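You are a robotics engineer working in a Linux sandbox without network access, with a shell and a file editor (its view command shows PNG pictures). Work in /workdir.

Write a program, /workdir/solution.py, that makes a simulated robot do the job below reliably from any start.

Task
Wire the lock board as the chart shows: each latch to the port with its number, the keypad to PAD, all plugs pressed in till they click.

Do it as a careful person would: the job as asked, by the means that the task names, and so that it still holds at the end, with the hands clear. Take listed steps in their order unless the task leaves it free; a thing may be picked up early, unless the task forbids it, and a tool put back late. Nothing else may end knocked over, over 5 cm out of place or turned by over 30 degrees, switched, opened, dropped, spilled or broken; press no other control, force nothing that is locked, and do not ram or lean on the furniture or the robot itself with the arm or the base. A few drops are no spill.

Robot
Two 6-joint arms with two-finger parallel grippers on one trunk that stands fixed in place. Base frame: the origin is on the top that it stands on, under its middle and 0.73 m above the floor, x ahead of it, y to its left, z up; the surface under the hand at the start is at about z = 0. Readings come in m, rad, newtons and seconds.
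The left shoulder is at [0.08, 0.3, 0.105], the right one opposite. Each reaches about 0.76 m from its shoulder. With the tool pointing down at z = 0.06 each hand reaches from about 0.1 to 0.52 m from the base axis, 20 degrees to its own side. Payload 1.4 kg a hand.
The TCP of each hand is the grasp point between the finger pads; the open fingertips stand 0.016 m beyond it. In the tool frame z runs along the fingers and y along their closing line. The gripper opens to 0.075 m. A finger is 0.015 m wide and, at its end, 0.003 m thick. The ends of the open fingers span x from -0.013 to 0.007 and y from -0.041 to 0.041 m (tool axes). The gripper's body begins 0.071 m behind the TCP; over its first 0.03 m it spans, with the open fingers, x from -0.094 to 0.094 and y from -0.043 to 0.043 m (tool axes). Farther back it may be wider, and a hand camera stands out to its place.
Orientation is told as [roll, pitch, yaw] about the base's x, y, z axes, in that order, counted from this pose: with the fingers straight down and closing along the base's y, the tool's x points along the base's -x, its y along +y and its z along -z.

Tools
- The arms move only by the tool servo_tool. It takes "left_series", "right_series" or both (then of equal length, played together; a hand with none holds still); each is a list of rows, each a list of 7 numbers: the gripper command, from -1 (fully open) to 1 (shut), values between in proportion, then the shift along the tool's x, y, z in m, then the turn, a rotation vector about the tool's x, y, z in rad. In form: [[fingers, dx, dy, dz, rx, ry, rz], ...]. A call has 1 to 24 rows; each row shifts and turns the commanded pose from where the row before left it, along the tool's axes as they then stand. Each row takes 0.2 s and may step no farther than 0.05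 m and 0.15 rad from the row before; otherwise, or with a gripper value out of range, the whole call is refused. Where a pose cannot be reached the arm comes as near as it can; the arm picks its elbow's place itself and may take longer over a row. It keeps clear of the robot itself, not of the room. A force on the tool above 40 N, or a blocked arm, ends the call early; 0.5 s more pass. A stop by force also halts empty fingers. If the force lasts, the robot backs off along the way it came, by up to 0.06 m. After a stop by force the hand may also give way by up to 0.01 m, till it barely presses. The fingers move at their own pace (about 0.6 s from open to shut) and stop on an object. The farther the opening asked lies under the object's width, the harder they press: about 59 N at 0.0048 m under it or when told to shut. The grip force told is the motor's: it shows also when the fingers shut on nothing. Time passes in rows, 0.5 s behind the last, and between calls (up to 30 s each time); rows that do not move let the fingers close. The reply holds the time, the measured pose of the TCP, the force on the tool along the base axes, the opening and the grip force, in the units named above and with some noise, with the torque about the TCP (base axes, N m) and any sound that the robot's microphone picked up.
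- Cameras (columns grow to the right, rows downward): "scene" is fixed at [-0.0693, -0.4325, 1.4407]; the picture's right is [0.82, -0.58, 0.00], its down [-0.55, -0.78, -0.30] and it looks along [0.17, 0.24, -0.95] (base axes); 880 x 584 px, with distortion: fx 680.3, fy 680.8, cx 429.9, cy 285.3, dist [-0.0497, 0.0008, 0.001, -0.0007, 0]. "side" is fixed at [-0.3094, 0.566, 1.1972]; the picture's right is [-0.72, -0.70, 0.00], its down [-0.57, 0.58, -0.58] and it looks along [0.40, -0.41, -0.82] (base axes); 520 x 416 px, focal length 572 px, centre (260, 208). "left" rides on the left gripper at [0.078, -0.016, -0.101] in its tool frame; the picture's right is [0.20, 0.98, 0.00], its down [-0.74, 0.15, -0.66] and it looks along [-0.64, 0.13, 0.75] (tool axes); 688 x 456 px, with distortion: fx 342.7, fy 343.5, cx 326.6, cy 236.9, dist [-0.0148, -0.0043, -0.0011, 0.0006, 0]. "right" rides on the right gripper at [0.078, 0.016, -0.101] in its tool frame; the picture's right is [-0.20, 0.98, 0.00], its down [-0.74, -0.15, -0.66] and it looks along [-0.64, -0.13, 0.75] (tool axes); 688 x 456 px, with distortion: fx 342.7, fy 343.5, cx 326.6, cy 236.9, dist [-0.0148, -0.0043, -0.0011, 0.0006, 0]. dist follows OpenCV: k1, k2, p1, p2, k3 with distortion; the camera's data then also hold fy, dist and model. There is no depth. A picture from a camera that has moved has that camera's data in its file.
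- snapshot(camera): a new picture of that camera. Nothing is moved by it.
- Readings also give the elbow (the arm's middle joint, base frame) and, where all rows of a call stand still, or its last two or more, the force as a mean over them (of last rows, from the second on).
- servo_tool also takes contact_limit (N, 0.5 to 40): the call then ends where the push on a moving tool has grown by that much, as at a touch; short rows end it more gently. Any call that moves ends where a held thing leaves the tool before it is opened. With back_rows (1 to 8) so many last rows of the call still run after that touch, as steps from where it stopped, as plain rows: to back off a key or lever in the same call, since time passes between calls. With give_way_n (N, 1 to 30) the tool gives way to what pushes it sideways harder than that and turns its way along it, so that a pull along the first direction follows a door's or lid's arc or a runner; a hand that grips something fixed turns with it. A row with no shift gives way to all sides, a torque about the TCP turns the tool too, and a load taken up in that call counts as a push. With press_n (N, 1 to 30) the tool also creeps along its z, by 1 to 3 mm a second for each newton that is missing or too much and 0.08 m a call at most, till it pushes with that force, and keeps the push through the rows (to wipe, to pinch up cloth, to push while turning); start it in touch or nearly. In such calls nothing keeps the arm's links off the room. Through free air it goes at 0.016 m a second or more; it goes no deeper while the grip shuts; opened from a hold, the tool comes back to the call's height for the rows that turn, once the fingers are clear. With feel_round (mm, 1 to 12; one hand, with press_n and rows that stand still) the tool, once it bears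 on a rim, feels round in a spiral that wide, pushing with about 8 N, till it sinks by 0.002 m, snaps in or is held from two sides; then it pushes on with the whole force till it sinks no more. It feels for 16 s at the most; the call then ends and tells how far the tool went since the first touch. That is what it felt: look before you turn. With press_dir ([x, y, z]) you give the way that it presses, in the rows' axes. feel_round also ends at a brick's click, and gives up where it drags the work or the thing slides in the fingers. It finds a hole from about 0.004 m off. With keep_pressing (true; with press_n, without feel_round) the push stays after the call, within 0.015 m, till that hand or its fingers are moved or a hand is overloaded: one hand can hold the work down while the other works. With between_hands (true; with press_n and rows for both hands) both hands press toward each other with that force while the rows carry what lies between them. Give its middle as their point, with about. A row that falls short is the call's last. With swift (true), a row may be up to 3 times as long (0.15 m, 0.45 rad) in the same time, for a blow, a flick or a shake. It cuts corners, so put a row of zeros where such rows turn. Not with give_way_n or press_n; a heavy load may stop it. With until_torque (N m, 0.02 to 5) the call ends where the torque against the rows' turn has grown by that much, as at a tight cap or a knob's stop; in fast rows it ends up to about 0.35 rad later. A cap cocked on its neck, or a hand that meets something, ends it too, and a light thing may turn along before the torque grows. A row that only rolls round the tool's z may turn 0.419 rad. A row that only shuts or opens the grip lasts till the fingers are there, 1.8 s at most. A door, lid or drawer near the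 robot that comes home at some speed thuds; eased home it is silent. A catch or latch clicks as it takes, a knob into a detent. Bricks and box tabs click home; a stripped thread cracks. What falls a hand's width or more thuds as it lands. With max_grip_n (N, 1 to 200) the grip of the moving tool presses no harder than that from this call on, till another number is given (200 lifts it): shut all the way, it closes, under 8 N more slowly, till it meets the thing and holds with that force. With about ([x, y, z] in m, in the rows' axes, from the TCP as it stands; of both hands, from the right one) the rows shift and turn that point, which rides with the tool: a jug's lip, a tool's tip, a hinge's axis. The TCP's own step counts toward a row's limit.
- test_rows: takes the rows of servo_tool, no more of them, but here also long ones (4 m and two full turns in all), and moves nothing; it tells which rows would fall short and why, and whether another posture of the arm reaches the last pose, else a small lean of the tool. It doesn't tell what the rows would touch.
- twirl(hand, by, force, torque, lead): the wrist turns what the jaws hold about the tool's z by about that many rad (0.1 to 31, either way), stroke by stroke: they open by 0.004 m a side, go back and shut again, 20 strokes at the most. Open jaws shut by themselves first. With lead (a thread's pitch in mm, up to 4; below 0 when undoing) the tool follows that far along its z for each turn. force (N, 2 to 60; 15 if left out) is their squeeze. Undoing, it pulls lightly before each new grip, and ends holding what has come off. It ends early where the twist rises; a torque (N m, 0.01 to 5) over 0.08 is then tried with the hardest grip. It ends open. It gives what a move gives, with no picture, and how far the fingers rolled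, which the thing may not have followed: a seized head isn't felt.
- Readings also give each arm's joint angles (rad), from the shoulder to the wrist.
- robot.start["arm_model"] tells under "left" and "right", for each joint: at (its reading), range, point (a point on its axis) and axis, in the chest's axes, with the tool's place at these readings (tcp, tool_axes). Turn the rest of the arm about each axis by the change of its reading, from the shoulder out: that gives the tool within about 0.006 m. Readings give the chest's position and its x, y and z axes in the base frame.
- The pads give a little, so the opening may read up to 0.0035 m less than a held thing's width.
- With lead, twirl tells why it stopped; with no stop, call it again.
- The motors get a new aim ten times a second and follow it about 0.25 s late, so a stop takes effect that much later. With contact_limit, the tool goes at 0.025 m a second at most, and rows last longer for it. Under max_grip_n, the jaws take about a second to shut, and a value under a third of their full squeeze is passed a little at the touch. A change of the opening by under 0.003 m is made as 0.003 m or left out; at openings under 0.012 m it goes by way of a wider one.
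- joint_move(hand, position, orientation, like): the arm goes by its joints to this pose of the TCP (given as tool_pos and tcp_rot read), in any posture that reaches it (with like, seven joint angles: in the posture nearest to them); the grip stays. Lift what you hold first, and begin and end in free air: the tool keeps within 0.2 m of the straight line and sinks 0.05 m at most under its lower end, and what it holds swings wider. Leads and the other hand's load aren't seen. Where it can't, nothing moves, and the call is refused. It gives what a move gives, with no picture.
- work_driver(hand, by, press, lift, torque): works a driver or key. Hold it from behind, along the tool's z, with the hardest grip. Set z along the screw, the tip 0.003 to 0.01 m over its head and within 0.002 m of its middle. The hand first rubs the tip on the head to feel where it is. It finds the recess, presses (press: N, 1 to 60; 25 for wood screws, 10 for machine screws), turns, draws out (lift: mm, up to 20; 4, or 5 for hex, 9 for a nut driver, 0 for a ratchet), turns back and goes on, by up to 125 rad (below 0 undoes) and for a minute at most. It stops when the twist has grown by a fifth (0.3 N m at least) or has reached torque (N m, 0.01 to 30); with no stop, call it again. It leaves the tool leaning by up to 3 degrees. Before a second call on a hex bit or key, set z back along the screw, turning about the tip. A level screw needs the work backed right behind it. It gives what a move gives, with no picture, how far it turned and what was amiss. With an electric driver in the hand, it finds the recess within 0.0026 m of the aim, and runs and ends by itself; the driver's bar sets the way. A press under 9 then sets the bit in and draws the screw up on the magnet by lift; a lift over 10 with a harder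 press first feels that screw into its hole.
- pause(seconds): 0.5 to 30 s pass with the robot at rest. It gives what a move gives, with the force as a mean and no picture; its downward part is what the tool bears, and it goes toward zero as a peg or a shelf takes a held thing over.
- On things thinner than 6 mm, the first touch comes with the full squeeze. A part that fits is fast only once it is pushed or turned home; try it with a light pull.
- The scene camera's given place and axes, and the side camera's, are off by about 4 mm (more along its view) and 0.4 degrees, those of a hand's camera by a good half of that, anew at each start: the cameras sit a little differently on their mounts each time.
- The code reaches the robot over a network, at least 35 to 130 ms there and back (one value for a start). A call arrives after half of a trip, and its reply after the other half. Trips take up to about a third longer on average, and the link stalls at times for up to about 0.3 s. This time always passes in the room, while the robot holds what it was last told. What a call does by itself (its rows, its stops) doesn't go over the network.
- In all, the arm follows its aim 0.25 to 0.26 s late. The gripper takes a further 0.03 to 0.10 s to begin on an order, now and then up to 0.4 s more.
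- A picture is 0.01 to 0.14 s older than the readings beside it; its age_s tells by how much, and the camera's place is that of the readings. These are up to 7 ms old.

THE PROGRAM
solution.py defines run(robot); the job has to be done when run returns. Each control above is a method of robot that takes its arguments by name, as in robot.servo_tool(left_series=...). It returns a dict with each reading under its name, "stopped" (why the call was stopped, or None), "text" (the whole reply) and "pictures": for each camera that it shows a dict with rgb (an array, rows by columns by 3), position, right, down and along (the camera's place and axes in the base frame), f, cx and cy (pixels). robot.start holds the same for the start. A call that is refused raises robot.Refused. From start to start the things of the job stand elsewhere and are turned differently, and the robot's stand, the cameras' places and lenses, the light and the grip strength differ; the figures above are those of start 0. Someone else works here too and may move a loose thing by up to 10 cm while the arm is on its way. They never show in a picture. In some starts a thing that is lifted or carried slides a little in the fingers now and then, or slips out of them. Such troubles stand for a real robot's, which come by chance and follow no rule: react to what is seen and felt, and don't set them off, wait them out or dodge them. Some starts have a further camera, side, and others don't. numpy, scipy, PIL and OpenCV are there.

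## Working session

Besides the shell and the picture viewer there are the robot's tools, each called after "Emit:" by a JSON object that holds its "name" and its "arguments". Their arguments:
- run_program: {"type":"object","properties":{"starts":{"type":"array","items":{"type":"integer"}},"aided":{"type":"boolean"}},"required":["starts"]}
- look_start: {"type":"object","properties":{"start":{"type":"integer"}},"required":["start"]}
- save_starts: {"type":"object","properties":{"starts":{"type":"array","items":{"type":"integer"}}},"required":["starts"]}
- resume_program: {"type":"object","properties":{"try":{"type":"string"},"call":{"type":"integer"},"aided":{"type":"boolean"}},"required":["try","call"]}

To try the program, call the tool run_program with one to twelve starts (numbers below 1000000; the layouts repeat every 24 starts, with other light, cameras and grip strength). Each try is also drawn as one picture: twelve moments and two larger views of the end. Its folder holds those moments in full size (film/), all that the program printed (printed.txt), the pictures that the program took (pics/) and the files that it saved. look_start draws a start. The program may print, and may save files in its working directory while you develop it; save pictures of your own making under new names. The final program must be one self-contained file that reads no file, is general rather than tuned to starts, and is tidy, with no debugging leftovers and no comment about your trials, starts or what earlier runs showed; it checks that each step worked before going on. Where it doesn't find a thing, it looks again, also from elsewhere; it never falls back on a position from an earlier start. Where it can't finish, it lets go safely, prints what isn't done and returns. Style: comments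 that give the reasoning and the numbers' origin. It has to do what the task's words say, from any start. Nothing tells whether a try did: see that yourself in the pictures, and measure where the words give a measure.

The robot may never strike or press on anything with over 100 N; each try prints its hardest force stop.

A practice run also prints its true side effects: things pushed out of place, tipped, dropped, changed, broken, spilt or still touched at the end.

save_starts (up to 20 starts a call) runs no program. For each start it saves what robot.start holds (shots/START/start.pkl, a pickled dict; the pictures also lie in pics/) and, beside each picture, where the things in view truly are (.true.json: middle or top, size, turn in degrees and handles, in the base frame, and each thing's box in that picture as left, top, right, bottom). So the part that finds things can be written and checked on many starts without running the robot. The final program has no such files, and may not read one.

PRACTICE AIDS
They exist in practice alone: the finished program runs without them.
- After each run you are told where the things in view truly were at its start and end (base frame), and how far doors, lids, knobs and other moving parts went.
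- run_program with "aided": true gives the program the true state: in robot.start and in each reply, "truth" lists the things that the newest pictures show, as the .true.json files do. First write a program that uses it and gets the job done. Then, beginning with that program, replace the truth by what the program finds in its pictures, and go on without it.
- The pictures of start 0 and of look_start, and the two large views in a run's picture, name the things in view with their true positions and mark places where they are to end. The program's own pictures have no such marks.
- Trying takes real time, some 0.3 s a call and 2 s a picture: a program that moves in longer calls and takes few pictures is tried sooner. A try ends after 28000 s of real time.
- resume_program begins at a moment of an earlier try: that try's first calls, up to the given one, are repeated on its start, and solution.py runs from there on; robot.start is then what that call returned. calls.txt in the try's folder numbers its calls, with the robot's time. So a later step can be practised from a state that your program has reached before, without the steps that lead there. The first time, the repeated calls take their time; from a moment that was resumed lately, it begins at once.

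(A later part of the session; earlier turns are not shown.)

```bash
cd /workdir; cat src/50_room.py src/60_plan.py
```

```text
# ---------------------------------------------------------------------------
# What the hand has to keep clear of
# ---------------------------------------------------------------------------

def finger_balls():
    """One finger as balls (x, y, z, radius), with its pad in the plane y = 0."""
    balls = []
    for z in np.array([12.7, 6, -1, -8, -16, -27, -40, -55]) / 1000:
        x0, x1, y0, y1 = (np.interp(-z, -FINGER[:, 0], FINGER[:, k]) for k in range(1, 5))
        r = (y1 - y0) / 2
        balls += [[x, y0 + r, z, r] for x in np.linspace(x0 + r, x1 - r, int((x1 - x0) / 0.011) + 2)]
    return np.array(balls)


FINGER_BALLS = finger_balls()
# The gripper's body, its motor and the camera, in tool axes, from the robot's data and pictures.
BODY_BALLS = np.array([[x, y, -0.086, 0.016] for x in (-0.08, -0.055, -0.03, -0.003) for y in (-0.029, 0, 0.029)]
                      + [[-0.044, 0, -0.13, 0.04], [0.085, 0.012, -0.108, 0.026], [0.085, -0.012, -0.108, 0.026]])
# The camera pole and the arms' feet and columns, as wide as test_rows keeps the hand off them.
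TRUNK_BALLS = np.array([[0, 0, 0.01, 0.065]] + [[0, 0, z, 0.03] for z in np.arange(0.06, 0.5, 0.04)]
                       + [[0.06, s * y, 0, 0.058] for s in (1, -1) for y in (0.23, 0.3, 0.37)]
                       + [[0.06, s * 0.3, z, r] for s in (1, -1) for z, r in ((0.05, 0.058), (0.105, 0.066))])
HANG = np.array([-0.04, 0.0, 0.0])        # where a held lead's cord turns downward from the leaning hand
CHART_LEAN, CHART_FOOT, CHART_WIDTH = np.radians(30), 128.0, 410.0
# Boxes on the plate and round it, with the level of their tops (mm over the bench). The keypad
# counts as 5 mm higher, for its keys. After the latches come their bolts and the plate's screws,
# then the neighbour's station, the side wall, the back wall and the cartons behind the robot.
BOXES = np.array([(0, 0, 2000, 2000, 0), (*PLATE_BOX, 3), (*BOARD_BOX, 18), (*KEYPAD_BOX, 23)]
                 + [(*box, 18) for box in LATCH_BOX.values()]
                 + [(x, 207 * np.sign(y), 9, 5, 18) for x, y in LATCH.values()]
                 + [(x, y, 5, 5, 6) for x in (-190, 94) for y in (-212, 212)]
                 + [(0, 1470, 2000, 1000, 110), (0, -1940, 2000, 1000, 2000),
                    (1375, 0, 1000, 2000, 2000), (-1550, 0, 1000, 2000, 200)], float)


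def box_distance(*beyond):
    """The distance from boxes, negative within, given by how much each half size is exceeded."""
    return np.linalg.norm(np.maximum(beyond, 0), axis=0) + np.minimum(np.max(beyond, 0), 0)


def arm_balls(arm, q, opening):
    """Hand and links as balls in the base frame. The farther from the fingertips, the less well
    their place is known, so they grow by 6 % of that distance."""
    finger = FINGER_BALLS + [0, opening / 2, 0, 0]
    hand = np.vstack([finger, finger * [1, -1, 1, 1], BODY_BALLS])
    hand[:, 3] += 0.06 * np.maximum(0.0127 - hand[:, 2], 0)
    p, R = arm.true_pose(q)
    hand[:, :3] = hand[:, :3] @ R.T + p
    shoulder, elbow, pitch, yaw = forward(arm.hand, q)[2]
    links = np.vstack([np.linspace(shoulder, elbow, 5)[3:], np.linspace(elbow, pitch, 5)[1:], yaw])
    return np.vstack([hand, np.c_[links, np.full(len(links), 0.055)]])


def thinned(hand, joints):
    """Of closely spaced waypoints, those that make one servo row each."""
    poses = [forward(hand, q)[:2] for q in joints]
    kept, (last_p, last_R) = [], poses[0]
    for q, pose, (p, R) in zip(joints[1:], poses[1:], poses[2:]):
        if norm(p - last_p) > 0.043 or norm(rot_vector(last_R.T @ R)) > 0.14:
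            kept.append(q)
            last_p, last_R = pose
    return kept + [joints[-1]]


def plug_balls(plug):
    return np.array([[*(plug.place + z * plug.nose), r]
                     for z, r in ((0.016, 0.003), (0.006, 0.008), (-0.006, 0.008), (-0.019, 0.004))])


def find_chart(views, plate):
    """The chart's span along the plate's y (mm), from its two green columns; else all it could take."""
    z, y = np.mgrid[30:200:5.0, -450:451:5.0]
    face = plate.point(CHART_FOOT + 15 + z * np.tan(CHART_LEAN), y, z - 1000 * TOP)
    rgb = np.array([view.sample(view.balanced(), face) for view in views])
    green = np.any((rgb[..., 1] - rgb[..., 0]) / (rgb[..., 1] + 10) > 0.25, 0).mean(0)
    middles = np.arange(-150, 151, 5)
    score = [min(green[np.abs(y[0] - middle - side) < 45].mean() for side in (-135, 135)) for middle in middles]
    middle, doubt = (middles[np.argmax(score)], 20) if max(score) > 0.25 else (0, 110)
    return middle - CHART_WIDTH / 2 - doubt, middle + CHART_WIDTH / 2 + doubt


class Room:
    def __init__(self, plate, arms):
        self.plate, self.arms = plate, arms
        self.chart = -315.0, 315.0
        self.seated = {}                        # the plugs that have clicked, by socket
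        self.loose = []                         # the other plugs, as last seen
        self.failed = []                        # tool poses at which the step in hand went wrong

    def on_bench(self, place):
        """Whether a place belongs to this work: in the arms' reach, between the bench's end and
        the neighbour's station, and not on the chart."""
        x, y, _ = self.plate.local(place)
        return (min(norm(place - arm_base(hand)) for hand in SIDE) < 0.66 and place[0] > 0 and -610 < y < 470
                and not (x > CHART_FOOT + 25 and self.chart[0] + 20 < y < self.chart[1] - 20))

    def seems_seated(self, plug):
        """Whether a plug that was seen is one of the seated ones. From afar these seem up to 25 mm off."""
        return any(norm(plug.place - other.place) < (0.03 if plug.nose[2] < -0.85 else 0.015)
                   for other in self.seated.values() if other.kind == plug.kind)

    def ground_at(self, place):
        """The level on which a plug there would rest: that of a box if it is well over one, else the bench's."""
        inside = np.all(np.abs(self.plate.local(place)[:2] - BOXES[:, :2]) < BOXES[:, 2:4] - 4, axis=1)
        return TOP if BOXES[inside, 4].max(initial=0) > 10 else 0.0

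    def obstacles(self, arm, target=None, now=False):
        """Balls for the trunk, all plugs but `target`, and the other arm: as it is now, or parked."""
        other = self.arms["left" if arm.hand == "right" else "right"]
        limb = arm_balls(other, other.q if now else self.rest(other), FULL_OPENING)[2 * len(FINGER_BALLS) - 10:]
        balls = [TRUNK_BALLS, limb + [0, 0, 0, 0.045]]
        for plug in [*self.seated.values(), *self.loose]:
            if target is None or norm(plug.place - target.place) > 0.013:
                balls.append(plug_balls(plug))
        return np.vstack(balls)

    def gap(self, arm, q, opening, obstacles):
        """The least distance between the arm at these joint angles and the room."""
        balls = arm_balls(arm, q, opening)
        x, y, z = self.plate.local(balls[:, :3]).T[:, :, None] + np.array([0, 0, 1000 * TOP])[:, None, None]
        middle_x, middle_y, half_x, half_y, top = BOXES.T
        boxes = box_distance(np.abs(x - middle_x) - half_x, np.abs(y - middle_y) - half_y, z - top)
        before = (CHART_FOOT - x) * np.cos(CHART_LEAN) + z * np.sin(CHART_LEAN)
        chart = np.max([before, self.chart[0] - y, y - self.chart[1]], 0)
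        others = cdist(balls[:, :3], obstacles[:, :3]) - obstacles[:, 3]
        return (np.hstack([boxes / 1000, chart / 1000, others]).min(1) - balls[:, 3]).min()

    def strain(self, arm, poses, opening, obstacles):
        """A cost that grows near the joints' ends, the room and poses that failed; inf if it can't be."""
        joints = [arm.joints_for(*pose, rounds=1) for pose in poses]
        margin = min(map(joint_margin, joints))
        if margin < 0.03:
            return np.inf
        gap = min(self.gap(arm, q, opening, obstacles) for q in joints)
        alike = sum(np.exp(-(norm(p - poses[0][0]) / 0.05) ** 2 - 2 * (3 - np.trace(R.T @ poses[0][1])))
                    for p, R in self.failed)
        return np.inf if gap < -0.001 else 0.15 / margin + np.exp(-gap / 0.004) + 3 * alike

    def route(self, arm, goal, height):
        """Joint waypoints to `goal` and the least gap along them.

        They lie on a line in joint space, but the shoulder leans back as far as it takes to
        pass at `height` and clear of things.
        """
        obstacles = self.obstacles(arm, now=True)
        ends = [arm.true_pose(q)[0] for q in (arm.q, goal)]
        length = norm(ends[1] - ends[0]) + 0.04 * np.abs(goal - arm.q)[4:].max()
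        n = int(max(length / 0.012, norm(goal - arm.q) / 0.05)) + 1
        joints, least = [], np.inf
        for share in np.arange(1, n) / n:
            line = arm.q + (goal - arm.q) * share
            level = min(height, ends[0][2] + 1.5 * length * share, ends[1][2] + 1.5 * length * (1 - share))
            leaning = [q for q in line - np.outer(np.arange(0, 0.8, 0.025), np.eye(7)[1]) if outreach(q) > 0.08]
            q = next((q for q in leaning if (arm.true_pose(q)[0][2] >= level or q is leaning[-1])
                      and self.gap(arm, q, arm.opening, obstacles) > 0.008), line)
            if q is line:
                least = min(least, self.gap(arm, line, arm.opening, obstacles))
            joints.append(q)
        return thinned(arm.hand, [arm.q, *joints, goal]), least

    @staticmethod
    def raised(arm, height):
        """Joint angles with the TCP straight over its place; the hand leans outward as far as that takes."""
        p, R = arm.pose
        axis = np.cross(p - arm_base(arm.hand), UP)
        options = [arm.joints_for(np.r_[p[:2], max(p[2], height)], rot(lean * axis / norm(axis)) @ R)
                   for lean in np.arange(0, 0.9, 0.1)]
        return next((q for q in options if joint_margin(q) > 0), arm.q)

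    def rest(self, arm):
        """Joint angles with the arm drawn in, high, and turned 80 degrees away from the plate."""
        x, y, _ = self.plate.origin - arm_base(arm.hand)
        away = np.arctan2(y, x) + SIDE[arm.hand] * np.radians(80)
        return inverse(arm.hand, arm_base(arm.hand) + 0.24 * heading(away) + 0.11 * UP,
                       tool_axes(away + np.pi, np.radians(-35)))

    def viewpoint(self, arm, points, earlier=(), steep=1.0):
        """Cost, pose and line of sight for a look at the points, unlike the `earlier` lines of sight.

        `steep` is the sine of the best angle for that line against the bench.
        """
        # The line of sight through the middle of the picture's upper half, clear of the fingers.
        sight = np.array([-0.39, 0.08 * SIDE[arm.hand], 0.917])
        target = (np.min(points, 0) + np.max(points, 0)) / 2
        obstacles, best = self.obstacles(arm), (np.inf, None, None)
        for facing, tilt, far in itertools.product(range(0, 360, 30), range(-30, 46, 15), (0.25, 0.3, 0.35)):
            R = tool_axes(np.radians(facing), np.radians(tilt))
            ray = R @ sight
            camera = target - far * ray
            p = camera - R @ arm.mount[1]
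            q = inverse(arm.hand, p, R)
            if joint_margin(q) > 0:
                # Best from near by, but with the fingers over the arching cords.
                hidden = 1 - arm.open_view.seen_from((R @ arm.mount[0], camera)).shows(points).mean()
                cost = (8 * far + 4 * abs(steep + ray[2]) + 6 * hidden + 30 * max(0.16 - p[2], 0)
                        + 0.6 * norm(q - arm.q) + sum(4 * np.exp(-norm(ray - other) / 0.3) for other in earlier))
                if cost < best[0]:
                    cost += self.strain(arm, [(p, R)], FULL_OPENING, obstacles)
                    best = min(best, (cost, (p, R), ray), key=first)
        return best

    def open_ground(self):
        """Places round board and latches, and how far each is from boxes, chart, plugs and wired cords."""
        x, y = np.mgrid[-260:90:20, -330:331:20]
        outside = (x < -130) | (np.abs(y) > 210)
        x, y = x[outside, None], y[outside, None]
        middle_x, middle_y, half_x, half_y, _ = BOXES[2:].T
        edges = box_distance(np.abs(x - middle_x) - half_x, np.abs(y - middle_y) - half_y)
        # The hand needs 30 mm more room before the chart than a finger does.
        chart = np.max([CHART_FOOT - x, self.chart[0] - y, y - self.chart[1]], 0) - 30
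        places = self.plate.point(x[:, 0], y[:, 0], np.full(len(x), -16))
        taken = [plug.place for plug in [*self.seated.values(), *self.loose]] + [
            place for _, a, b in WIRING if a in self.seated and b in self.seated
            for place in np.linspace(self.seated[a].place, self.seated[b].place, 6)]
        return places, np.hstack([edges / 1000, chart / 1000, cdist(places, np.reshape(taken, (-1, 3))) - 0.01]).min(1)

    def detour(self, start, by, goal):
        """How much longer a cord gets on seated plugs that it may catch, if its end goes to `goal` by way of `by`."""
        swept = np.float32([start, by, goal])[:, :2].copy()
        caught = [plug.place for plug in self.seated.values()
                  if cv2.pointPolygonTest(swept, plug.place[:2].tolist(), True) > -0.03]
        return max([norm(place - start) + norm(goal - place) - norm(goal - start) for place in caught], default=0.0)

    def hanging(self, arm, place, levels):
        """Joint angles that hang a held lead over `place` from each of the levels; None if there are none.

        The hand has to lean outward to get so high. It rolls so that the cord leaves it sideways.
        """
        x, y, _ = place - arm_base(arm.hand)
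        obstacles, options = self.obstacles(arm), []
        for lean, roll in itertools.product(np.radians(range(45, 91, 5)), (1.7, -1.7)):
            R = tool_axes(np.arctan2(y, x) + np.pi, -lean) @ rot_z(roll)
            poses = [(np.r_[(place - R @ HANG)[:2], level], R) for level in levels]
            cost = self.strain(arm, poses, 0.015, obstacles)
            if cost < np.inf:
                joints = [arm.joints_for(*pose) for pose in poses]
                options.append((cost + 2 * lean + 0.3 * norm(joints[0] - arm.q), joints))
        return min(options, key=first)[1] if options else None
# ---------------------------------------------------------------------------
# Choosing how to take a plug, turn it in the fingers and push it home
# ---------------------------------------------------------------------------
# A plug lies level but goes in upright, and the hand can't lean by the 90 degrees between. So
# it is held lightly and its nose is pushed against the side of a box, which turns it upright.

GRIP = np.array([-0.001, 0.0, 0.0105])    # the middle of the pads' hold, about which a plug turns
PICK_OPENINGS = 0.032, 0.023              # 9 mm to spare on each side of a plug, or 4 where it is tight
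RELEASE_OPENING = 0.028
ANGLES = np.radians([15, 25, 5, 35, -5])  # angles to turn a plug to; the camera sees the nose best from 15 on


def wall_spots():
    """Places on the sides of board and latches (mm) with room before them, and the way into each."""
    spots = [(-104, y, 0) for y in (-40, 0, 40)] + [(x, 70 * s, -90 * s) for x in (-80, -25, 25) for s in (1, -1)]
    for n, (x, y) in LATCH.items():
        s = np.sign(y)
        spots += [(x + dx, 202 * s, -90 * s) for dx in (-17.5, 17.5) if (n, dx) != (6, -17.5)]
        spots += [(x + dx, 132 * s, 90 * s) for dx in (-14, 14)]
    return spots + [(-124, 150, 0), (-124, 185, 0), (88, 180, 180), (88, -180, 180)]


def held_at(kind, across, angle, shallow=0.0):
    """As a plug is best taken: by its middle, or 4 mm behind that if it has far to turn and slide."""
    ahead = np.interp(abs(angle - ANGLES[0]), np.radians([20, 45]), [-0.001, 0.004])
    return Held(kind, across, GRIP + [ahead * np.sin(angle), 0, min(ahead, 0) * np.cos(angle) + shallow], angle)


def turned(held, angle):
    """A plug after a turn between the pads; the push that turns it also slides it by 10 mm a radian."""
    by = angle - held.angle
    return held.at(GRIP + rot_y(by) @ (held.place - GRIP) + 0.01 * by * rot_y(angle)[:, 0], angle)


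def turn_risk(held):
    """A cost for turning a plug on. The less of it the pads cover, the sooner it is pushed out:
    150 mm2 hold it well, and under 30 mm2 it is about to be squeezed from the fingertips."""
    pad = np.array([[x, z] for z, *xs, _, _ in FINGER[:2] for x in xs])
    body = placed(SHAPE[held.kind].body, held.pose)[:, ::2]
    area, _ = cv2.intersectConvexConvex(*(np.float32(hull(1000 * side)) for side in (pad, body)))
    return (150 / area) ** 3 if area > 30 else np.inf


def upright_pose(held, facing, place):
    """The tool's pose that stands the plug upright with its tip at `place`."""
    R = tool_axes(facing, -held.angle)
    return place - R @ held.tip, R


def shifted(pose, by):
    return pose[0] + by, pose[1]


def backed(pose, by):
    return pose[0] - by * pose[1][:, 2], pose[1]


class Grasp:
    def __init__(self, plug, axes, held, opening):
        self.plug, self.axes, self.held, self.opening = plug, axes, held, opening

    def pose(self, plug):
        return plug.place - self.axes @ self.held.place, self.axes

    def suits(self, plug):
        """Whether a new sight of the plug differs from the one planned for by no more than its noise."""
        return norm(plug.place - self.plug.place) < 0.007 and plug.nose @ self.plug.nose > 0.985


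class Turn:
    """Turning a held plug to `angle` by pushing its nose toward the heading `way` against a wall."""

    def __init__(self, held, angle, spot, way):
        self.held, self.angle, self.spot, self.way = held, angle, spot, heading(way)
        self.sense = 1 if held.angle > angle else -1
        self.facing = way if self.sense > 0 else way + np.pi
        # The nose ends 5 degrees short of upright, and starts at most 52 from it, or it would
        # rather slide back between the pads than turn.
        last = self.sense * np.radians(5) - angle
        self.tilts = self.sense * min(self.sense * last, np.radians(52) - self.sense * held.angle), last

    def tilt(self, held):
        """The hand keeps its tilt for the first quarter of the turn, where the nose has the least leverage."""
        return np.interp((held.angle - self.held.angle) / (self.angle - self.held.angle), [0.25, 1], self.tilts)

    def pose(self, held, aim, gap=0.0):
        """The tool's pose that sets the plug with its nose `gap` before the wall, for a step to `aim`."""
        R, shape = tool_axes(self.facing, self.tilt(held)), SHAPE[held.kind]
        nose = (placed(shape.nose, held.pose) - held.tip) @ R.T
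        # The nose starts 2.5 mm over the foot of the 15 mm wall. Near upright only the nose may lie
        # under the wall's top: a push on the body has half the leverage, and slides the plug out.
        spare = np.interp(abs(aim.angle + self.tilt(aim)), np.radians([15, 35]), [-0.0015, 0.004])
        depth = min(0.0125 + nose[:, 2].min(), shape.tip - shape.half[2] + spare)
        return self.spot - depth * UP - ((nose @ self.way).max() + gap) * self.way - R @ held.tip, R


class Planner:
    """The cheapest ways in which one arm can bring a plug from near `source` into a socket."""

    def __init__(self, room, arm, kind, socket, source):
        self.room, self.arm, self.kind, self.source = room, arm, kind, source
        self.hole = room.plate.point(*SOCKETS[socket])
        self.anchor = room.seated.get(OTHER_END[socket])
        self.obstacles = room.obstacles(arm)
        self.known = {}

    def snag(self, place):
        """A cost for leading a cord whose other end is in by way of `place`; it has 30 mm or more to spare."""
        return 60 * max(self.room.detour(self.anchor.place, place, self.hole) - 0.03, 0) if self.anchor else 0

    def insertion(self, held):
        """Cost and facing."""
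        if not np.radians(-10) < held.angle < np.radians(45):
            return np.inf, None
        # A red plug is round. A blue one's wider side has to lie along the plate's x.
        facings = range(0, 360, 15) if self.kind == "red" else (90, 270) if held.across else (0, 180)
        best = np.inf, None
        for facing in self.room.plate.yaw + np.radians(facings):
            pose = upright_pose(held, facing, self.hole - 0.009 * UP)
            # The cord leaves the hand on the side away from the camera, best toward where it came from.
            trail = (self.source - self.hole) @ heading(facing) / norm(self.source - self.hole)
            cost = ((held.angle - ANGLES[0]) / np.radians(20)) ** 2 + 0.3 * (1 + trail)
            if cost < best[0]:
                cost += self.room.strain(self.arm, [pose, shifted(pose, 0.04 * UP)], RELEASE_OPENING, self.obstacles)
                best = min(best, (cost, facing), key=first)
        return best

    def turn(self, held, angle, bound):
        """Cost and Turn, if there is one under the bound."""
        plate, best = self.room.plate, (bound, None)
        anywhere = 1 + turn_risk(held) + abs(angle - held.angle) / 0.6
        for (x, y, way), skew in itertools.product(wall_spots(), (0, -20, 20)):
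            spot = plate.point(x, y)
            # A new lead drags its other end till the turn is made, and is carried clear from there on.
            onward = norm(self.hole - spot) - norm(self.hole - self.source) if self.anchor else -0.07
            cost = anywhere + 8 * (norm(spot - self.source) + onward) + abs(skew) / 25
            if cost < best[0]:
                turn = Turn(held, angle, spot, plate.yaw + np.radians(way + skew))
                start, end = turn.pose(held, held, 0.006), turned(held, angle)
                poses = [start, turn.pose(end, end), shifted(start, 0.035 * UP)]
                cost += self.snag(spot) + self.room.strain(self.arm, poses, 0.015, self.obstacles)
                best = min(best, (cost, turn), key=first)
        return best if best[1] else (np.inf, None)

    def way(self, held):
        """Cost, and the Turn that is best made before the plug is pushed in, if any."""
        best = self.insertion(held)[0], None
        for angle in ANGLES[np.abs(ANGLES - held.angle) > np.radians(15)]:
            key = "insertion", angle, held.across
                self.known[key] = self.insertion(held_at(self.kind, held.across, angle))[0]
            more, turn = self.turn(held, angle, best[0] - self.known[key])
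            best = min(best, (self.known[key] + more, turn), key=first)
        return best

    def grasp(self, plug, bound=np.inf, near=None):
        """Cost and Grasp, with what follows it counted in; best with the tool's axes like `near`."""
        options = []
        for quarter, angle, roll, skew in itertools.product(range(4), range(-95, 116, 10), (0, -14, 14),
                                                            range(-28, 29, 14)):
            # The pads square up a plug that they meet a little rolled or askew.
            R = plug.axes @ rot_z(np.radians(90 * quarter + roll)) @ rot_y(-np.radians(angle)) @ rot_z(np.radians(skew))
            if R[2, 2] < -0.6:
                cost = abs(roll) / 8 + abs(skew) / 14 + (max(abs(angle) - 65, 0) / 25) ** 2 + (1 + R[2, 2])
                # With its cord toward the camera a plug turns less surely, and the cord may hide it.
                cost += 2.5 * (angle < -30)
                if near is not None:
                    cost += 3 * (3 - np.trace(near.T @ R)) + 2 * np.sqrt(max(3 - np.trace(near.T @ R), 0))
                # The farther a plug has to turn, the more it slides, and the deeper it is best held.
                depths = ((-0.002, -0.7), (0, 0), (0.003, 2.5)) if abs(angle) > 70 else ((0, 0), (0.003, 1.5))
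                options += [(cost + more + 1.2 * tight, R, angle, quarter % 2 == 0, shallow, tight)
                            for shallow, more in depths for tight in range(1 + (abs(skew) < 20))]
        obstacles, best = self.room.obstacles(self.arm, plug), (bound, None)
        # A plug that seems sunk in the bench shows that the arm is higher than it is thought to be.
        sunk = max(0.0, -lowest(plug.kind, plug.pose)) * UP
        for cost, R, angle, across, shallow, tight in sorted(options, key=first):
            if cost >= best[0]:
                break
            held = held_at(plug.kind, across or plug.kind == "red", np.radians(angle), shallow)
            pose, key = (plug.place - R @ held.place, R), ("way", angle, held.across)
            if cost + self.known.get(key, 0) < best[0]:
                poses = [shifted(pose, sunk), backed(pose, 0.055)]
                cost += self.room.strain(self.arm, poses, PICK_OPENINGS[tight], obstacles)
                if cost < best[0]:
                        self.known[key] = self.way(held_at(plug.kind, held.across, held.angle))[0]
                    best = min(best, (cost + self.known[key], Grasp(plug, R, held, PICK_OPENINGS[tight])), key=first)
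        return best if best[1] else (np.inf, None)
```

```bash
cd /workdir; diff bak/src_043/70_job.py src/70_job.py; diff bak/src_043/60_plan.py src/60_plan.py; diff bak/src_043/50_room.py src/50_room.py
```

```text
7,8c7,8
< HARD = 13                       # the cost from which a way to a socket is better avoided; 8 is usual
< TRIES, PRESSES = 12, 3          # for each socket: to get a plug in, and to press a raised one down
---
> HARD = 16                       # the cost from which a way to a socket is better avoided; 9 is usual
> TRIES, PRESSES = 20, 3          # for each socket: to get a plug in, and to press a raised one down
33c33,34
<         self.spares = []            # the unused leads' plugs, as they lay when the last lead was taken
---
>         self.spares = []            # the other loose plugs, as they lay when the last plug was taken
>         self.tried = []             # the places of the plugs gone for since the last click
173c174,177
<             left = max([plate.local(other.place)[0] - 75 for other in plugs if are_mates(plug, other)] + [0])
---
>             mate = mate_of(plug, plugs)
>             left = max(plate.local(mate.place)[0] - 75, 0) if mate else 0
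>             # One that shows badly lies under a cord, or is itself no more than a knot of cords.
>             doubt = 15 * max(0.8 - plug.quality, 0) + 4 * sum(norm(plug.place - place) < 0.025 for place in self.tried)
175d178
<                 extra = 12 * norm(plug.place - hole) + 0.06 * left + 0.5 * (arm is not self.active)
176a180,181
>                 extra = (12 * norm(plug.place - hole) + 0.06 * left + doubt + planner.snag(plug.place)
>                          + 0.5 * (arm is not self.active))
207c212,213
<             if best[1]:
---
>             # The longer the search, the poorer a way will do.
>             if best[0] < HARD + 4 * (search + 1):
217c223,224
<         spares = [plug.place for plug in self.spares if plug.kind == kind and near(plug.place)]
---
>         spares = [plug for plug in self.spares if plug.kind == kind and near(plug.place)]
>         paired = [plug.place for plug in spares if mate_of(plug, self.spares)]
219c226
<         # The free end has trailed along from where the lead lay, and mostly ends within 0.2 m.
---
>         # The free end lies toward where it was let down or came from, and mostly within 0.19 m.
221,222c228,229
<         points = around(anchor.place, anchor.place + 0.04 * UP + 0.06 * anchor.trail,
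<                         anchor.place * [1, 1, 0] + back * 0.18 / max(norm(back), 0.18))
---
>         likely = anchor.place * [1, 1, 0] + back * 0.19 / max(norm(back), 0.19)
>         points = around(anchor.place, anchor.place + 0.04 * UP + 0.06 * anchor.trail, likely)
235,238c242,247
<                     if not among(plug.place, spares) and not any(are_mates(plug, other) for other in plugs)]
<             rivals = begun - 1 + sum(not among(place, [plug.place for plug in plugs]) for place in spares)
<             # The right end mostly misfits by 0.3 to 1. Where cords cross, so may a wrong one; so with
<             # rivals about, looks from several sides have to agree.
---
>                     if not among(plug.place, [old.place for old in spares]) and not mate_of(plug, plugs)]
>             rivals = begun - 1 + sum(not among(place, [plug.place for plug in plugs]) for place in paired)
>             unseen = [plug.place for plug in plugs if plug in stale]
>             unseen += [place for colour, place in self.spots if colour == kind and near(place)]
>             # The right end mostly misfits by 0.3 to 1. Where cords cross, so may a wrong one; and
>             # where much of the cord is hidden, the trace fails.
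240a250,252
>             if len(ends) == 1 and not rivals and ends[0] not in stale:
>                 if fitting or not unseen or norm(ends[0].place - likely) < 0.09:
>                     return ends[0]
241a254
>                 # With others about, looks from several sides have to agree.
243,244c256
<                 needed = 3 if len(ends) <= rivals else 2 if len(ends) > 1 else 1
<                 if sum(among(place, verdicts[-1:]) for place in verdicts) >= needed:
---
>                 if sum(among(place, verdicts[-1:]) for place in verdicts) >= (3 if len(ends) <= rivals else 2):
246,251d257
<             # Where much of the cord is hidden, the trace fails. But if all unused plugs are seen
<             # in their places, the one other plug is the end.
<             unsure = [place for place in spares if not among(place, [new.place for new in plugs if new not in stale])]
<             unsure += [place for colour, place in self.spots if colour == kind and near(place)]
<             if len(ends) == begun == 1 and ends[0] not in stale and not unsure:
<                 return ends[0]
253c259
<                 points = around(anchor.place, *[end.place for end in ends], *([] if fitting else unsure))
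---
>                 points = around(anchor.place, *[end.place for end in ends], *([] if fitting else unseen))
278a285
>         self.tried.append(plug.place)
324,325c331,333
<         room.loose = [other for other in room.loose
<                       if norm(other.place - arm.at(GRIP)) > 0.015 and not are_mates(grasp.plug, other)]
---
>         mate = mate_of(grasp.plug, room.loose)
>         room.loose = [other for other in room.loose if norm(other.place - arm.at(GRIP)) > 0.015 and other is not mate]
>         self.spares = list(room.loose)
345,346c353,354
<         """The body's sides measure 14 and 15 mm; a cord that is caught with it adds more."""
<         if not 0.0132 < arm.span < 0.0156:
---
>         """The body's sides measure 14 and 15 mm, or 1 mm more if askew; a cord that is caught with it adds 3."""
>         if not 0.0132 < arm.span < 0.0166:
477,483d484
<     def trails_badly(self, planner, socket):
<         """Whether a lead from afar would leave its free end hard to take; that trails 0.15 to 0.2 m behind."""
<         back = (planner.source - planner.hole) * [1, 1, 0]
<         return norm(back) > 0.25 and any(
<             self.end_cost(planner.kind, planner.hole * [1, 1, 0] + far * back / norm(back), planner.hole, socket) > HARD
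<             for far in (0.15, 0.2))
< 
487,491c488,492
<         goal, far = self.room.plate.point(*SOCKETS[socket]), np.linalg.norm((places - hole)[:, :2], axis=1)
<         # The plug comes down within about 40 mm of the aim. A cord that gets caught on its way pulls plugs out.
<         detours = np.array([self.room.detour(hole + 0.013 * UP, place, goal + 0.013 * UP) for place in places])
<         worth = np.minimum(clear, 0.05) - detours / 2
<         worth[(far < 0.11) | (far > 0.19)] = -1
---
>         start, goal = hole + 0.013 * UP, self.room.plate.point(*SOCKETS[socket], 13)
>         far = np.linalg.norm((places - hole)[:, :2], axis=1)
>         # The plug comes down about 35 mm from the aim. A cord that gets caught on its way pulls plugs out.
>         detours = np.mean([[self.room.detour(start, by, goal) for by in around(place)] for place in places], 1)
>         worth = np.where((far > 0.11) & (far < 0.19), np.minimum(clear, 0.06) - detours / 2, -1)
524,526c525
<             held = self.pick(planner, grasp)
<             self.spares = list(self.room.loose)
<             self.seat(planner, socket, held, HIGH, self.trails_badly(planner, other) and self.laying(planner, other))
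---
>             self.seat(planner, socket, self.pick(planner, grasp), HIGH, self.laying(planner, other))
549c548
<         self.room.seated[socket], self.room.failed, self.taken_from = seated, [], None
---
>         self.room.seated[socket], self.room.failed, self.tried, self.taken_from = seated, [], [], None
102a103
>         self.anchor = room.seated.get(OTHER_END[socket])
105a107,110
>     def snag(self, place):
>         """A cost for leading a cord whose other end is in by way of `place`; it has 30 mm or more to spare."""
>         return 60 * max(self.room.detour(self.anchor.place, place, self.hole) - 0.03, 0) if self.anchor else 0
> 
129,130c134,136
<             detour = norm(spot - self.source) + norm(self.hole - spot) - norm(self.hole - self.source)
<             cost = anywhere + 8 * detour + abs(skew) / 25
---
>             # A new lead drags its other end till the turn is made, and is carried clear from there on.
>             onward = norm(self.hole - spot) - norm(self.hole - self.source) if self.anchor else -0.07
>             cost = anywhere + 8 * (norm(spot - self.source) + onward) + abs(skew) / 25
135c141
<                 cost += self.room.strain(self.arm, poses, 0.015, self.obstacles)
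---
>                 cost += self.snag(spot) + self.room.strain(self.arm, poses, 0.015, self.obstacles)
23c23
< HANG = np.array([-0.04, 0.0, -0.04])      # where a held lead's cord turns downward from the leaning hand
---
> HANG = np.array([-0.04, 0.0, 0.0])        # where a held lead's cord turns downward from the leaning hand
26,27c26,27
< # counts as 5 mm higher, for its keys. The last four are the neighbour's station, the side wall,
< # the back wall and the cartons behind the robot.
---
> # counts as 5 mm higher, for its keys. After the latches come their bolts and the plate's screws,
> # then the neighbour's station, the side wall, the back wall and the cartons behind the robot.
30a31
>                  + [(x, y, 5, 5, 6) for x in (-190, 94) for y in (-212, 212)]
```

```bash
cd /workdir; cat dev/lg.sh dev/f.sh dev/dbg.py; python3 dev/leads.py 044
```

```text
#!/bin/bash
# lg.sh RUN [grep-args]
sed 's/ w *[0-9]*\]/]/; s/  */ /g; s/ guess ([^)]*)//; s/ mid \[[^]]*\]//; s/ rot \[[^]]*\]//' /workdir/runs/$1/log.txt | cut -c1-${W:-170}
#!/bin/bash
# f.sh RUN from to
/workdir/dev/lg.sh $1 | awk -v a=$2 -v b=$3 '{n=$2+0; if ($1!="[") n=substr($1,2)+0; if (n>=a && n<=b) print}'
import pickle, time, traceback, os, functools
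np.set_printoptions(precision=1, suppress=True, linewidth=220)
D = np.degrees
G = dict(calls=0, t=0.0, n=0, job=None, w0=time.time(), view=None, truth=None)

def log(*a):
    with open("log.txt", "a") as f:
        print(f"[{G['calls']:4d} {G['t']:6.1f} w{time.time() - G['w0']:4.0f}]", *a, file=f)

class Proxy:
    def __init__(self, robot):
        self._r = robot; self.start = robot.start; self.Refused = robot.Refused
    def __getattr__(self, name):
        def call(**kw):
            r = getattr(self._r, name)(**kw)
            G['calls'] += 1; G['t'] = r.get("time_s", G['t'])
            if r.get("heard") or r.get("stopped"): log("   !!", name, "heard", r.get("heard"), "stopped", r.get("stopped"))
            if "out of reach" in r.get("text", ""): log("   !! short", [l for l in r["text"].splitlines() if "out of reach" in l][0][-130:])
            if name == "snapshot": G['truth'] = r.get("truth")
            return r
        return call

def loc(p): return G['job'].room.plate.local(p) + [0, 0, 18]
def hs(h): return f"(x{h.place[0]*1000:.1f} y{h.place[1]*1000:.1f} z{h.place[2]*1000:.1f} a{D(h.angle):.0f}{'' if h.across else ' n'})"
def ps(p): return f"{p.kind[0]}{loc(p.place)} hd{D(np.arctan2(p.nose[1], p.nose[0])):.0f} tl{D(np.arccos(-p.nose[2])):.0f} y{abs(p.axes[2,1]):.1f} q{p.quality:.2f}"
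def pos(pose): return f"{loc(pose[0])} f{D(facing_of(pose[1])):.0f} t{D(np.arcsin(pose[1][:, 2] @ heading(facing_of(pose[1])))):.0f} r{D(np.arcsin(pose[1][2, 1])):.0f}"
def near_truth(arm, p):
    out = []
    for t in G['truth'] or []:
        if t["name"].endswith("plug"):
            c = np.array(t["centre"]) + arm.error[8:11]
            if norm(c - p) < 0.025: out.append(f"TRUE{loc(c)} hd{t['yaw'] - 90:.0f} tl{t['tilt']}")
    return " ".join(out)

def wrap_method(cls, name, before=None, after=None):
    old = getattr(cls, name)
    @functools.wraps(old)
    def new(self, *a, **k):
        if before: before(self, *a, **k)
        r = old(self, *a, **k)
        if after: after(self, r, *a, **k)
        return r
    setattr(cls, name, new)

def save_view(arm, view):
    G['n'] += 1; G['view'] = view
    os.makedirs("v", exist_ok=True)
    pickle.dump(dict(png=cv2.imencode(".png", view.rgb)[1], K=view.K, dist=view.dist, R=view.R, t=view.t, hand=arm.hand, mount=arm.mount,
                     opening=arm.opening, truth=G['truth'], error=arm.error.copy(), q=arm.q, command=arm.command, plate=(G['job'].room.plate.origin, G['job'].room.plate.yaw), pose=arm.pose), open(f"v/{G['n']:03d}.pkl", "wb"))

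_sp = Arm.sight_plate
def sight(self, view, plate):
    p0 = self.at(GRIP); n = _sp(self, view, plate); save_view(self, view)
    log(f"  v{G['n']} {self.hand} {pos(self.pose)} marks {n} d{(self.at(GRIP) - p0) * 1000}", f"TIP {loc(self.at(G['tip']))}" if G.get('tip') is not None else "")
    return n
Arm.sight_plate = sight

_fh = fit_held
def fit_held(view, guess, *a):
    q, h = _fh(view, guess, *a); arm = G['job'].active
    log(f"    held {hs(h)} q{q:.2f} guess {hs(guess)} span {arm.span*1000:.1f} tip {loc(arm.at(h.tip))} mid {loc(arm.at(h.place))}", near_truth(arm, arm.at(h.place)))
    return q, h

_pi = plugs_in
def plugs_in(*a, **k):
    t = time.process_time(); r = _pi(*a, **k)
    log(f"    plugs ({time.process_time() - t:.1f}s)", "; ".join(ps(p) for p in r)[:400]); return r

def checkpoint(job, *a):
    job.pending = list(a) if isinstance(a[0], Planner) else None
    if job.pending: a[0].known = {}
    robot = job.robot
    job.robot = None
    for arm in job.arms.values(): arm.robot = None; arm.open_view.rgb = arm.open_view.rgb[:1, :1]; arm.reply = {k: v for k, v in arm.reply.items() if k != "pictures"}
    def plain(o):
        if isinstance(o, (Job, Arm, Room, Plate, Plug, Planner, Held, View)): return ("OBJ", type(o).__name__, id(o), plain(o.__dict__))
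        if isinstance(o, dict): return {k: plain(v) for k, v in o.items()}
        if isinstance(o, list): return [plain(v) for v in o]
        return o
    pickle.dump((plain(job), G['calls'], G['n']), open(f"cp{G['calls']:04d}.pkl", "wb"))
    job.robot = robot
    for arm in job.arms.values(): arm.robot = robot
    log("  cp", "source", loc(a[0].source)) if job.pending else log("=== CONNECT", *a)

def restore(path, robot):
    data, G['calls'], G['n'] = pickle.load(open(path, "rb")); made = {}
    def live(o):
        if isinstance(o, tuple) and len(o) == 4 and isinstance(o[0], str) and o[0] == "OBJ":
            if o[2] not in made:
                cls = globals()[o[1]]; made[o[2]] = cls.__new__(cls); made[o[2]].__dict__.update({'ground': 0.0} if cls is Plug else {}, **live(o[3]))
            return made[o[2]]
        if isinstance(o, dict): return {k: live(v) for k, v in o.items()}
        if isinstance(o, list): return [live(v) for v in o]
        return o
    job = live(data); job.robot = robot
    for arm in job.arms.values(): arm.robot = robot
    return job

wrap_method(Job, "connect", before=checkpoint)
wrap_method(Job, "seat", before=checkpoint)
wrap_method(Job, "prepare", after=lambda s, r: log("plate", s.room.plate.origin * 1000, D(s.room.plate.yaw), "chart", s.room.chart, "spots", len(s.spots), "mounts", [a.mount[1] * 1000 for a in s.arms.values()]))
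wrap_method(Job, "best_of", after=lambda s, r, plugs, *a: log(f"  best of {len(plugs)}: {r[0]:.1f}", *((ps(r[2].plug), r[1].arm.hand, pos(r[2].pose(r[2].plug))) if r[1] else ())))
wrap_method(Job, "track", after=lambda s, r, *a: log("    track", ps(r), near_truth(s.active, r.place)))
wrap_method(Job, "turn", before=lambda s, arm, t, h: log(f"  TURN {hs(t.held)} -> {D(t.angle):.0f} at {loc(t.spot)} way {t.way} tilts {D(np.array(t.tilts))}"))
wrap_method(Job, "insert", before=lambda s, arm, socket, held, facing, *a: log(f"  INSERT {socket} {hs(held)} facing {D(facing):.0f}"))
wrap_method(Job, "recover", before=lambda s: log("  RECOVER", traceback.format_exc().strip().splitlines()[-1] if "Setback" in traceback.format_exc().strip().splitlines()[-1] else traceback.format_exc()))
wrap_method(Planner, "grasp", after=lambda s, r, plug, *a, **k: k.get("near") is not None and log(f"    grasp {r[0]:.1f}", *((pos(r[1].pose(plug)), hs(r[1].held), r[1].opening) if r[1] else ())))
def bear_log(arm, r, poses, point, force, *a):
    log("      bear", force, "aim", loc(poses[-1][0] + poses[-1][1] @ point), "got", loc(arm.at(point)), "F", np.array(arm.reply[arm.hand + "_ft_force"]), "rot", D(rot_vector(arm.pose[1] @ poses[-1][1].T)))
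wrap_method(Arm, "bear", after=bear_log)
wrap_method(Arm, "land", before=lambda s, q, d, point: G.update(tip=point), after=lambda s, r, q, d, point: log("      land", loc(s.at(point)), "F", np.array(s.reply[s.hand + "_ft_force"])))
wrap_method(Job, "enter", after=lambda s, r, *a: G.update(tip=None))
wrap_method(Job, "lay_out", before=lambda s, *a: log("  LAYOUT", *a))
wrap_method(Job, "laying", after=lambda s, r, *a: log("  LAYING", loc(r[0]) if r else None))
wrap_method(Arm, "settle", after=lambda s, r, pose, point, *a: log("      settled off", (s.at(point) - pose[0] - pose[1] @ point) * 1000))
wrap_method(Job, "follow_cord", after=lambda s, r, *a: log("  END", ps(r) if r else None))
wrap_method(Room, "hanging", after=lambda s, r, arm, place, *a: log("    hang", loc(place), r is not None))
_tc = trace_cord
def trace_cord(*a):
    r = _tc(*a); log("    trace", *[f"{loc(a[3][k].place)} {r[1][k]:.2f};" for k in np.argsort(r[1])[:3]], f"last {loc(r[0][-1])} zmax {r[0][:, 2].max() * 1000:.0f}"); return r
_cg = Job.check_grip
def check_grip(arm):
    if not 0.0132 < arm.span < 0.0166: log("    bad grip", arm.opening, arm.span)
    _cg(arm)
Job.check_grip = staticmethod(check_grip)
wrap_method(Job, "gauged", after=lambda s, r, arm, held: log("    GAUGED", hs(r), "tip", loc(arm.at(r.tip))))
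_route = Room.route
def route(self, arm, goal, height):
    j, g = _route(self, arm, goal, height)
    if g < 0.008: log(f"    route gap {g*1000:.0f}")
    return j, g
Room.route = route

_fp = search_plate
def search_plate(*a):
    r = _fp(*a); log(f"  plate score {r[0]:.2f}", r[1].origin * 1000, D(r[1].yaw)); return r
_ro = rise_of
def rise_of(view, plug):
    r = _ro(view, plug)
    tr = [t["centre"][2] for t in G['truth'] or [] if t["name"].endswith("plug") and norm(np.array(t["centre"]) + G['job'].active.error[8:11] - plug.place) < 0.02]
    name = [k for k, v in G['job'].room.seated.items() if v is plug][0]
    if r: log(f"    rise {name}: {r[0] * 1000:.2f} w{r[1]:.1f}", tr)
    return r
wrap_method(Job, "inspect", before=lambda s: checkpoint(s, "inspect"), after=lambda s, r: log("  RAISED", {k: round(v * 1000, 1) for k, v in s.raised.items()}))
wrap_method(Job, "press_home", before=lambda s, socket: checkpoint(s, "press", socket))

class Enough(BaseException): pass
SETBACKS = 22
PRESET = {}

def run(robot):
    robot = Proxy(robot); G['w0'] = time.time()
    try:
        if RESUME:
            paths = ['/workdir/runs/' + p for p in RESUME.split(',')]
            miss = lambda p: sum(norm(a.q - robot.start[h + "_joint angles"]) for h, a in restore(p, robot).arms.items())
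            job = G['job'] = restore(min(paths, key=miss), robot)
            job.__dict__.setdefault("tried", []); job.__dict__.setdefault("raised", {}); job.__dict__.setdefault("presses", dict.fromkeys(SOCKETS, 0))
            for k in job.tries: job.tries[k] = PRESET.get(k, job.tries[k])
        else:
            job = G['job'] = Job(robot)
        if LIMIT:
            count = [0]
            def stop(*a):
                count[0] += 1
                if count[0] > LIMIT: checkpoint(job, "stop"); raise Enough
            wrap_method(Job, "connect", before=stop)
        bad = [0]
        def many(*a):
            bad[0] += 1
            if bad[0] > SETBACKS: log("  RECOVER (last)", traceback.format_exc().strip().splitlines()[-1]); raise Enough
        wrap_method(Job, "recover", before=many)
        wrap_method(Job, "lay_out", before=lambda *a: bad.__setitem__(0, bad[0] + 0.5))
        if not RESUME: job.prepare()
        elif getattr(job, "pending", None):
            job.pending[0].__dict__.setdefault("anchor", job.room.seated.get(OTHER_END[job.pending[1]]))
            job.attempt(job.seat, *job.pending)
        job.work()
    except Enough:
        pass
    except Exception:
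        log(traceback.format_exc()); print(traceback.format_exc()[-150:])
    log("END seated", list(job.room.seated)); print("seated", len(job.room.seated), "t", G['t'], "wall", round(time.time() - G['w0']))
044/10 2 104 L>20,-270 (-7,-292) (-31,26)
044/10 4 210 L>-60,-270 (-57,-274)POP
044/10 2 99 L>-60,-250 (-4,-236)!gone (-4,-237)!gone (-2,-236)LO[20.4]>20,-270 LO>20,-270 (16,-256)!gone (16,-255)
044/10 6 381 L>-140,-270 (-122,-285)!sits (-98,-236)
044/10 1 561 L>-60,270 (-76,278)!sits (-81,240)!sits (-61,252)!grip LO>-20,310!click L>-20,310 (2,269)!grip (0,285)!sits (4,266)!gone LO>-60,270 (-40,248)!sits (45,244)!sits NoneLO>-60,290 LO>-60,290 (9,257)!sits NoneLO>-60,290 (-29,269)!sits LO>-60,290 (50,237)!left (36,224)!sits (15,256)LO[inf]>-40,310 LO>-40,310
044/10 2 92 L>0,-310 (54,-325)!sits (43,-321)
044/10 6 294 L>-100,-290 (-119,-275)!left (-61,-231)
044/10 2 98 L>0,-310 (4,-328)LO[inf]>-60,-290 (-82,-247)
044/10 3 504 L>-60,270 (-70,252) NoneLO>-20,290 (4,263)
044/10 5 589 L>-140,270 (-134,259)POP!force NoneLO>-200,310 (-173,276)!click LO>-140,270 (-137,258)
044/10 2 99 L>0,-270 (8,-258)LO[inf]>-60,-290 (-42,-282)
044/11 b 3 L>-160,50 (-64,116)!aslies (-64,116)LO[18.3]>-260,-190 (-273,-185)!left LO>-260,-250!sits !grip L>-260,-250!asheld L>-260,-250!click L>-260,-250 NoneLO>-260,-190!asheld L>-260,-190!sits L>-260,-190 (-277,-115)
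044/11 1 743 L>-80,270 (-104,244) !aslies !grip L>20,290POP (18,297)
044/11 3 843 L>-60,270 (-71,260) NoneLO>-60,330POP (-27,353)
044/11 5 923 L>-140,270 (-172,257)POP!click (26,248)!asheld (-29,250) NoneLO>-140,-50 (-220,-85)
044/11 3 521 !force L>-60,270 (-85,271)
044/11 b 3 L>-160,50POP!click !reach L>-160,50 (-167,38) LO>-160,110 (-184,156)!asheld (-186,147)!asheld (-166,137) (-64,24)LO[17.3]>-260,-190 (-215,-190)
044/11 2 185 L>-40,-310 (20,-291)LO[inf]>-40,-310 (-42,-319)
044/11 1 549 L>-80,270!asheld L>-60,270 (-87,238)
044/11 3 694 !gone L>-100,310 (-113,288)
044/11 5 782 L>-140,270 (-180,332) (-58,135)!left (-68,125)LO[inf]>-140,-50 LO>-140,-50 (-117,-40)POP!holds (-127,1)!grip (-120,11)POP
044/11 b 3 L>-160,50 (-162,120)POP (-143,85)!asheld (-163,103)
044/11 4 349 L>-120,-310!asheld L>-20,-290 (-10,-265)
044/11 3 480 L>-140,270 (-151,271) L>-60,270!click L>-140,290 (-131,260)!left (-115,228)!gone LO>-80,290 (-109,271)
044/11 5 574 L>-140,270 (-140,329)!asheld (-156,303)LO[inf]>-140,270POP NoneLO>-260,230!grip LO>-260,230 NoneLO>-160,290!force !gone L>-140,270!click L>-140,270!force !grip L>-140,270!click !force !force L>-140,-50 NoneLO>-140,-50 NoneLO>-140,-50 NoneLO>-140,-50 LO>-140,-50 NoneLO>-140,-50 NoneLO>-140,-50 NoneLO>-160,70 LO>-140,-50!force NoneLO>-140,-50!force (-100,132)!force
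044/11 6 256 L>-140,-270 (-126,-284)!the plug keeps moving (-128,-285)!asheld (-113,-281)LO[17.2]>-240,-270 LO>-240,-270!sits L>-140,-270 (-126,-239)
044/99 6 285 !gone L>-140,-270 (-183,-316)
Counter({'leads': 82, 'first L': 79, 'trouble L': 24, 'sits': 13, 'asheld': 10, 'force': 9, 'gone': 8, 'click': 8, 'grip': 7, 'left': 5, 'first drag': 3, 'trouble drag': 3, 'aslies': 2, 'reach': 1, 'holds': 1, 'the plug keeps moving': 1})
```

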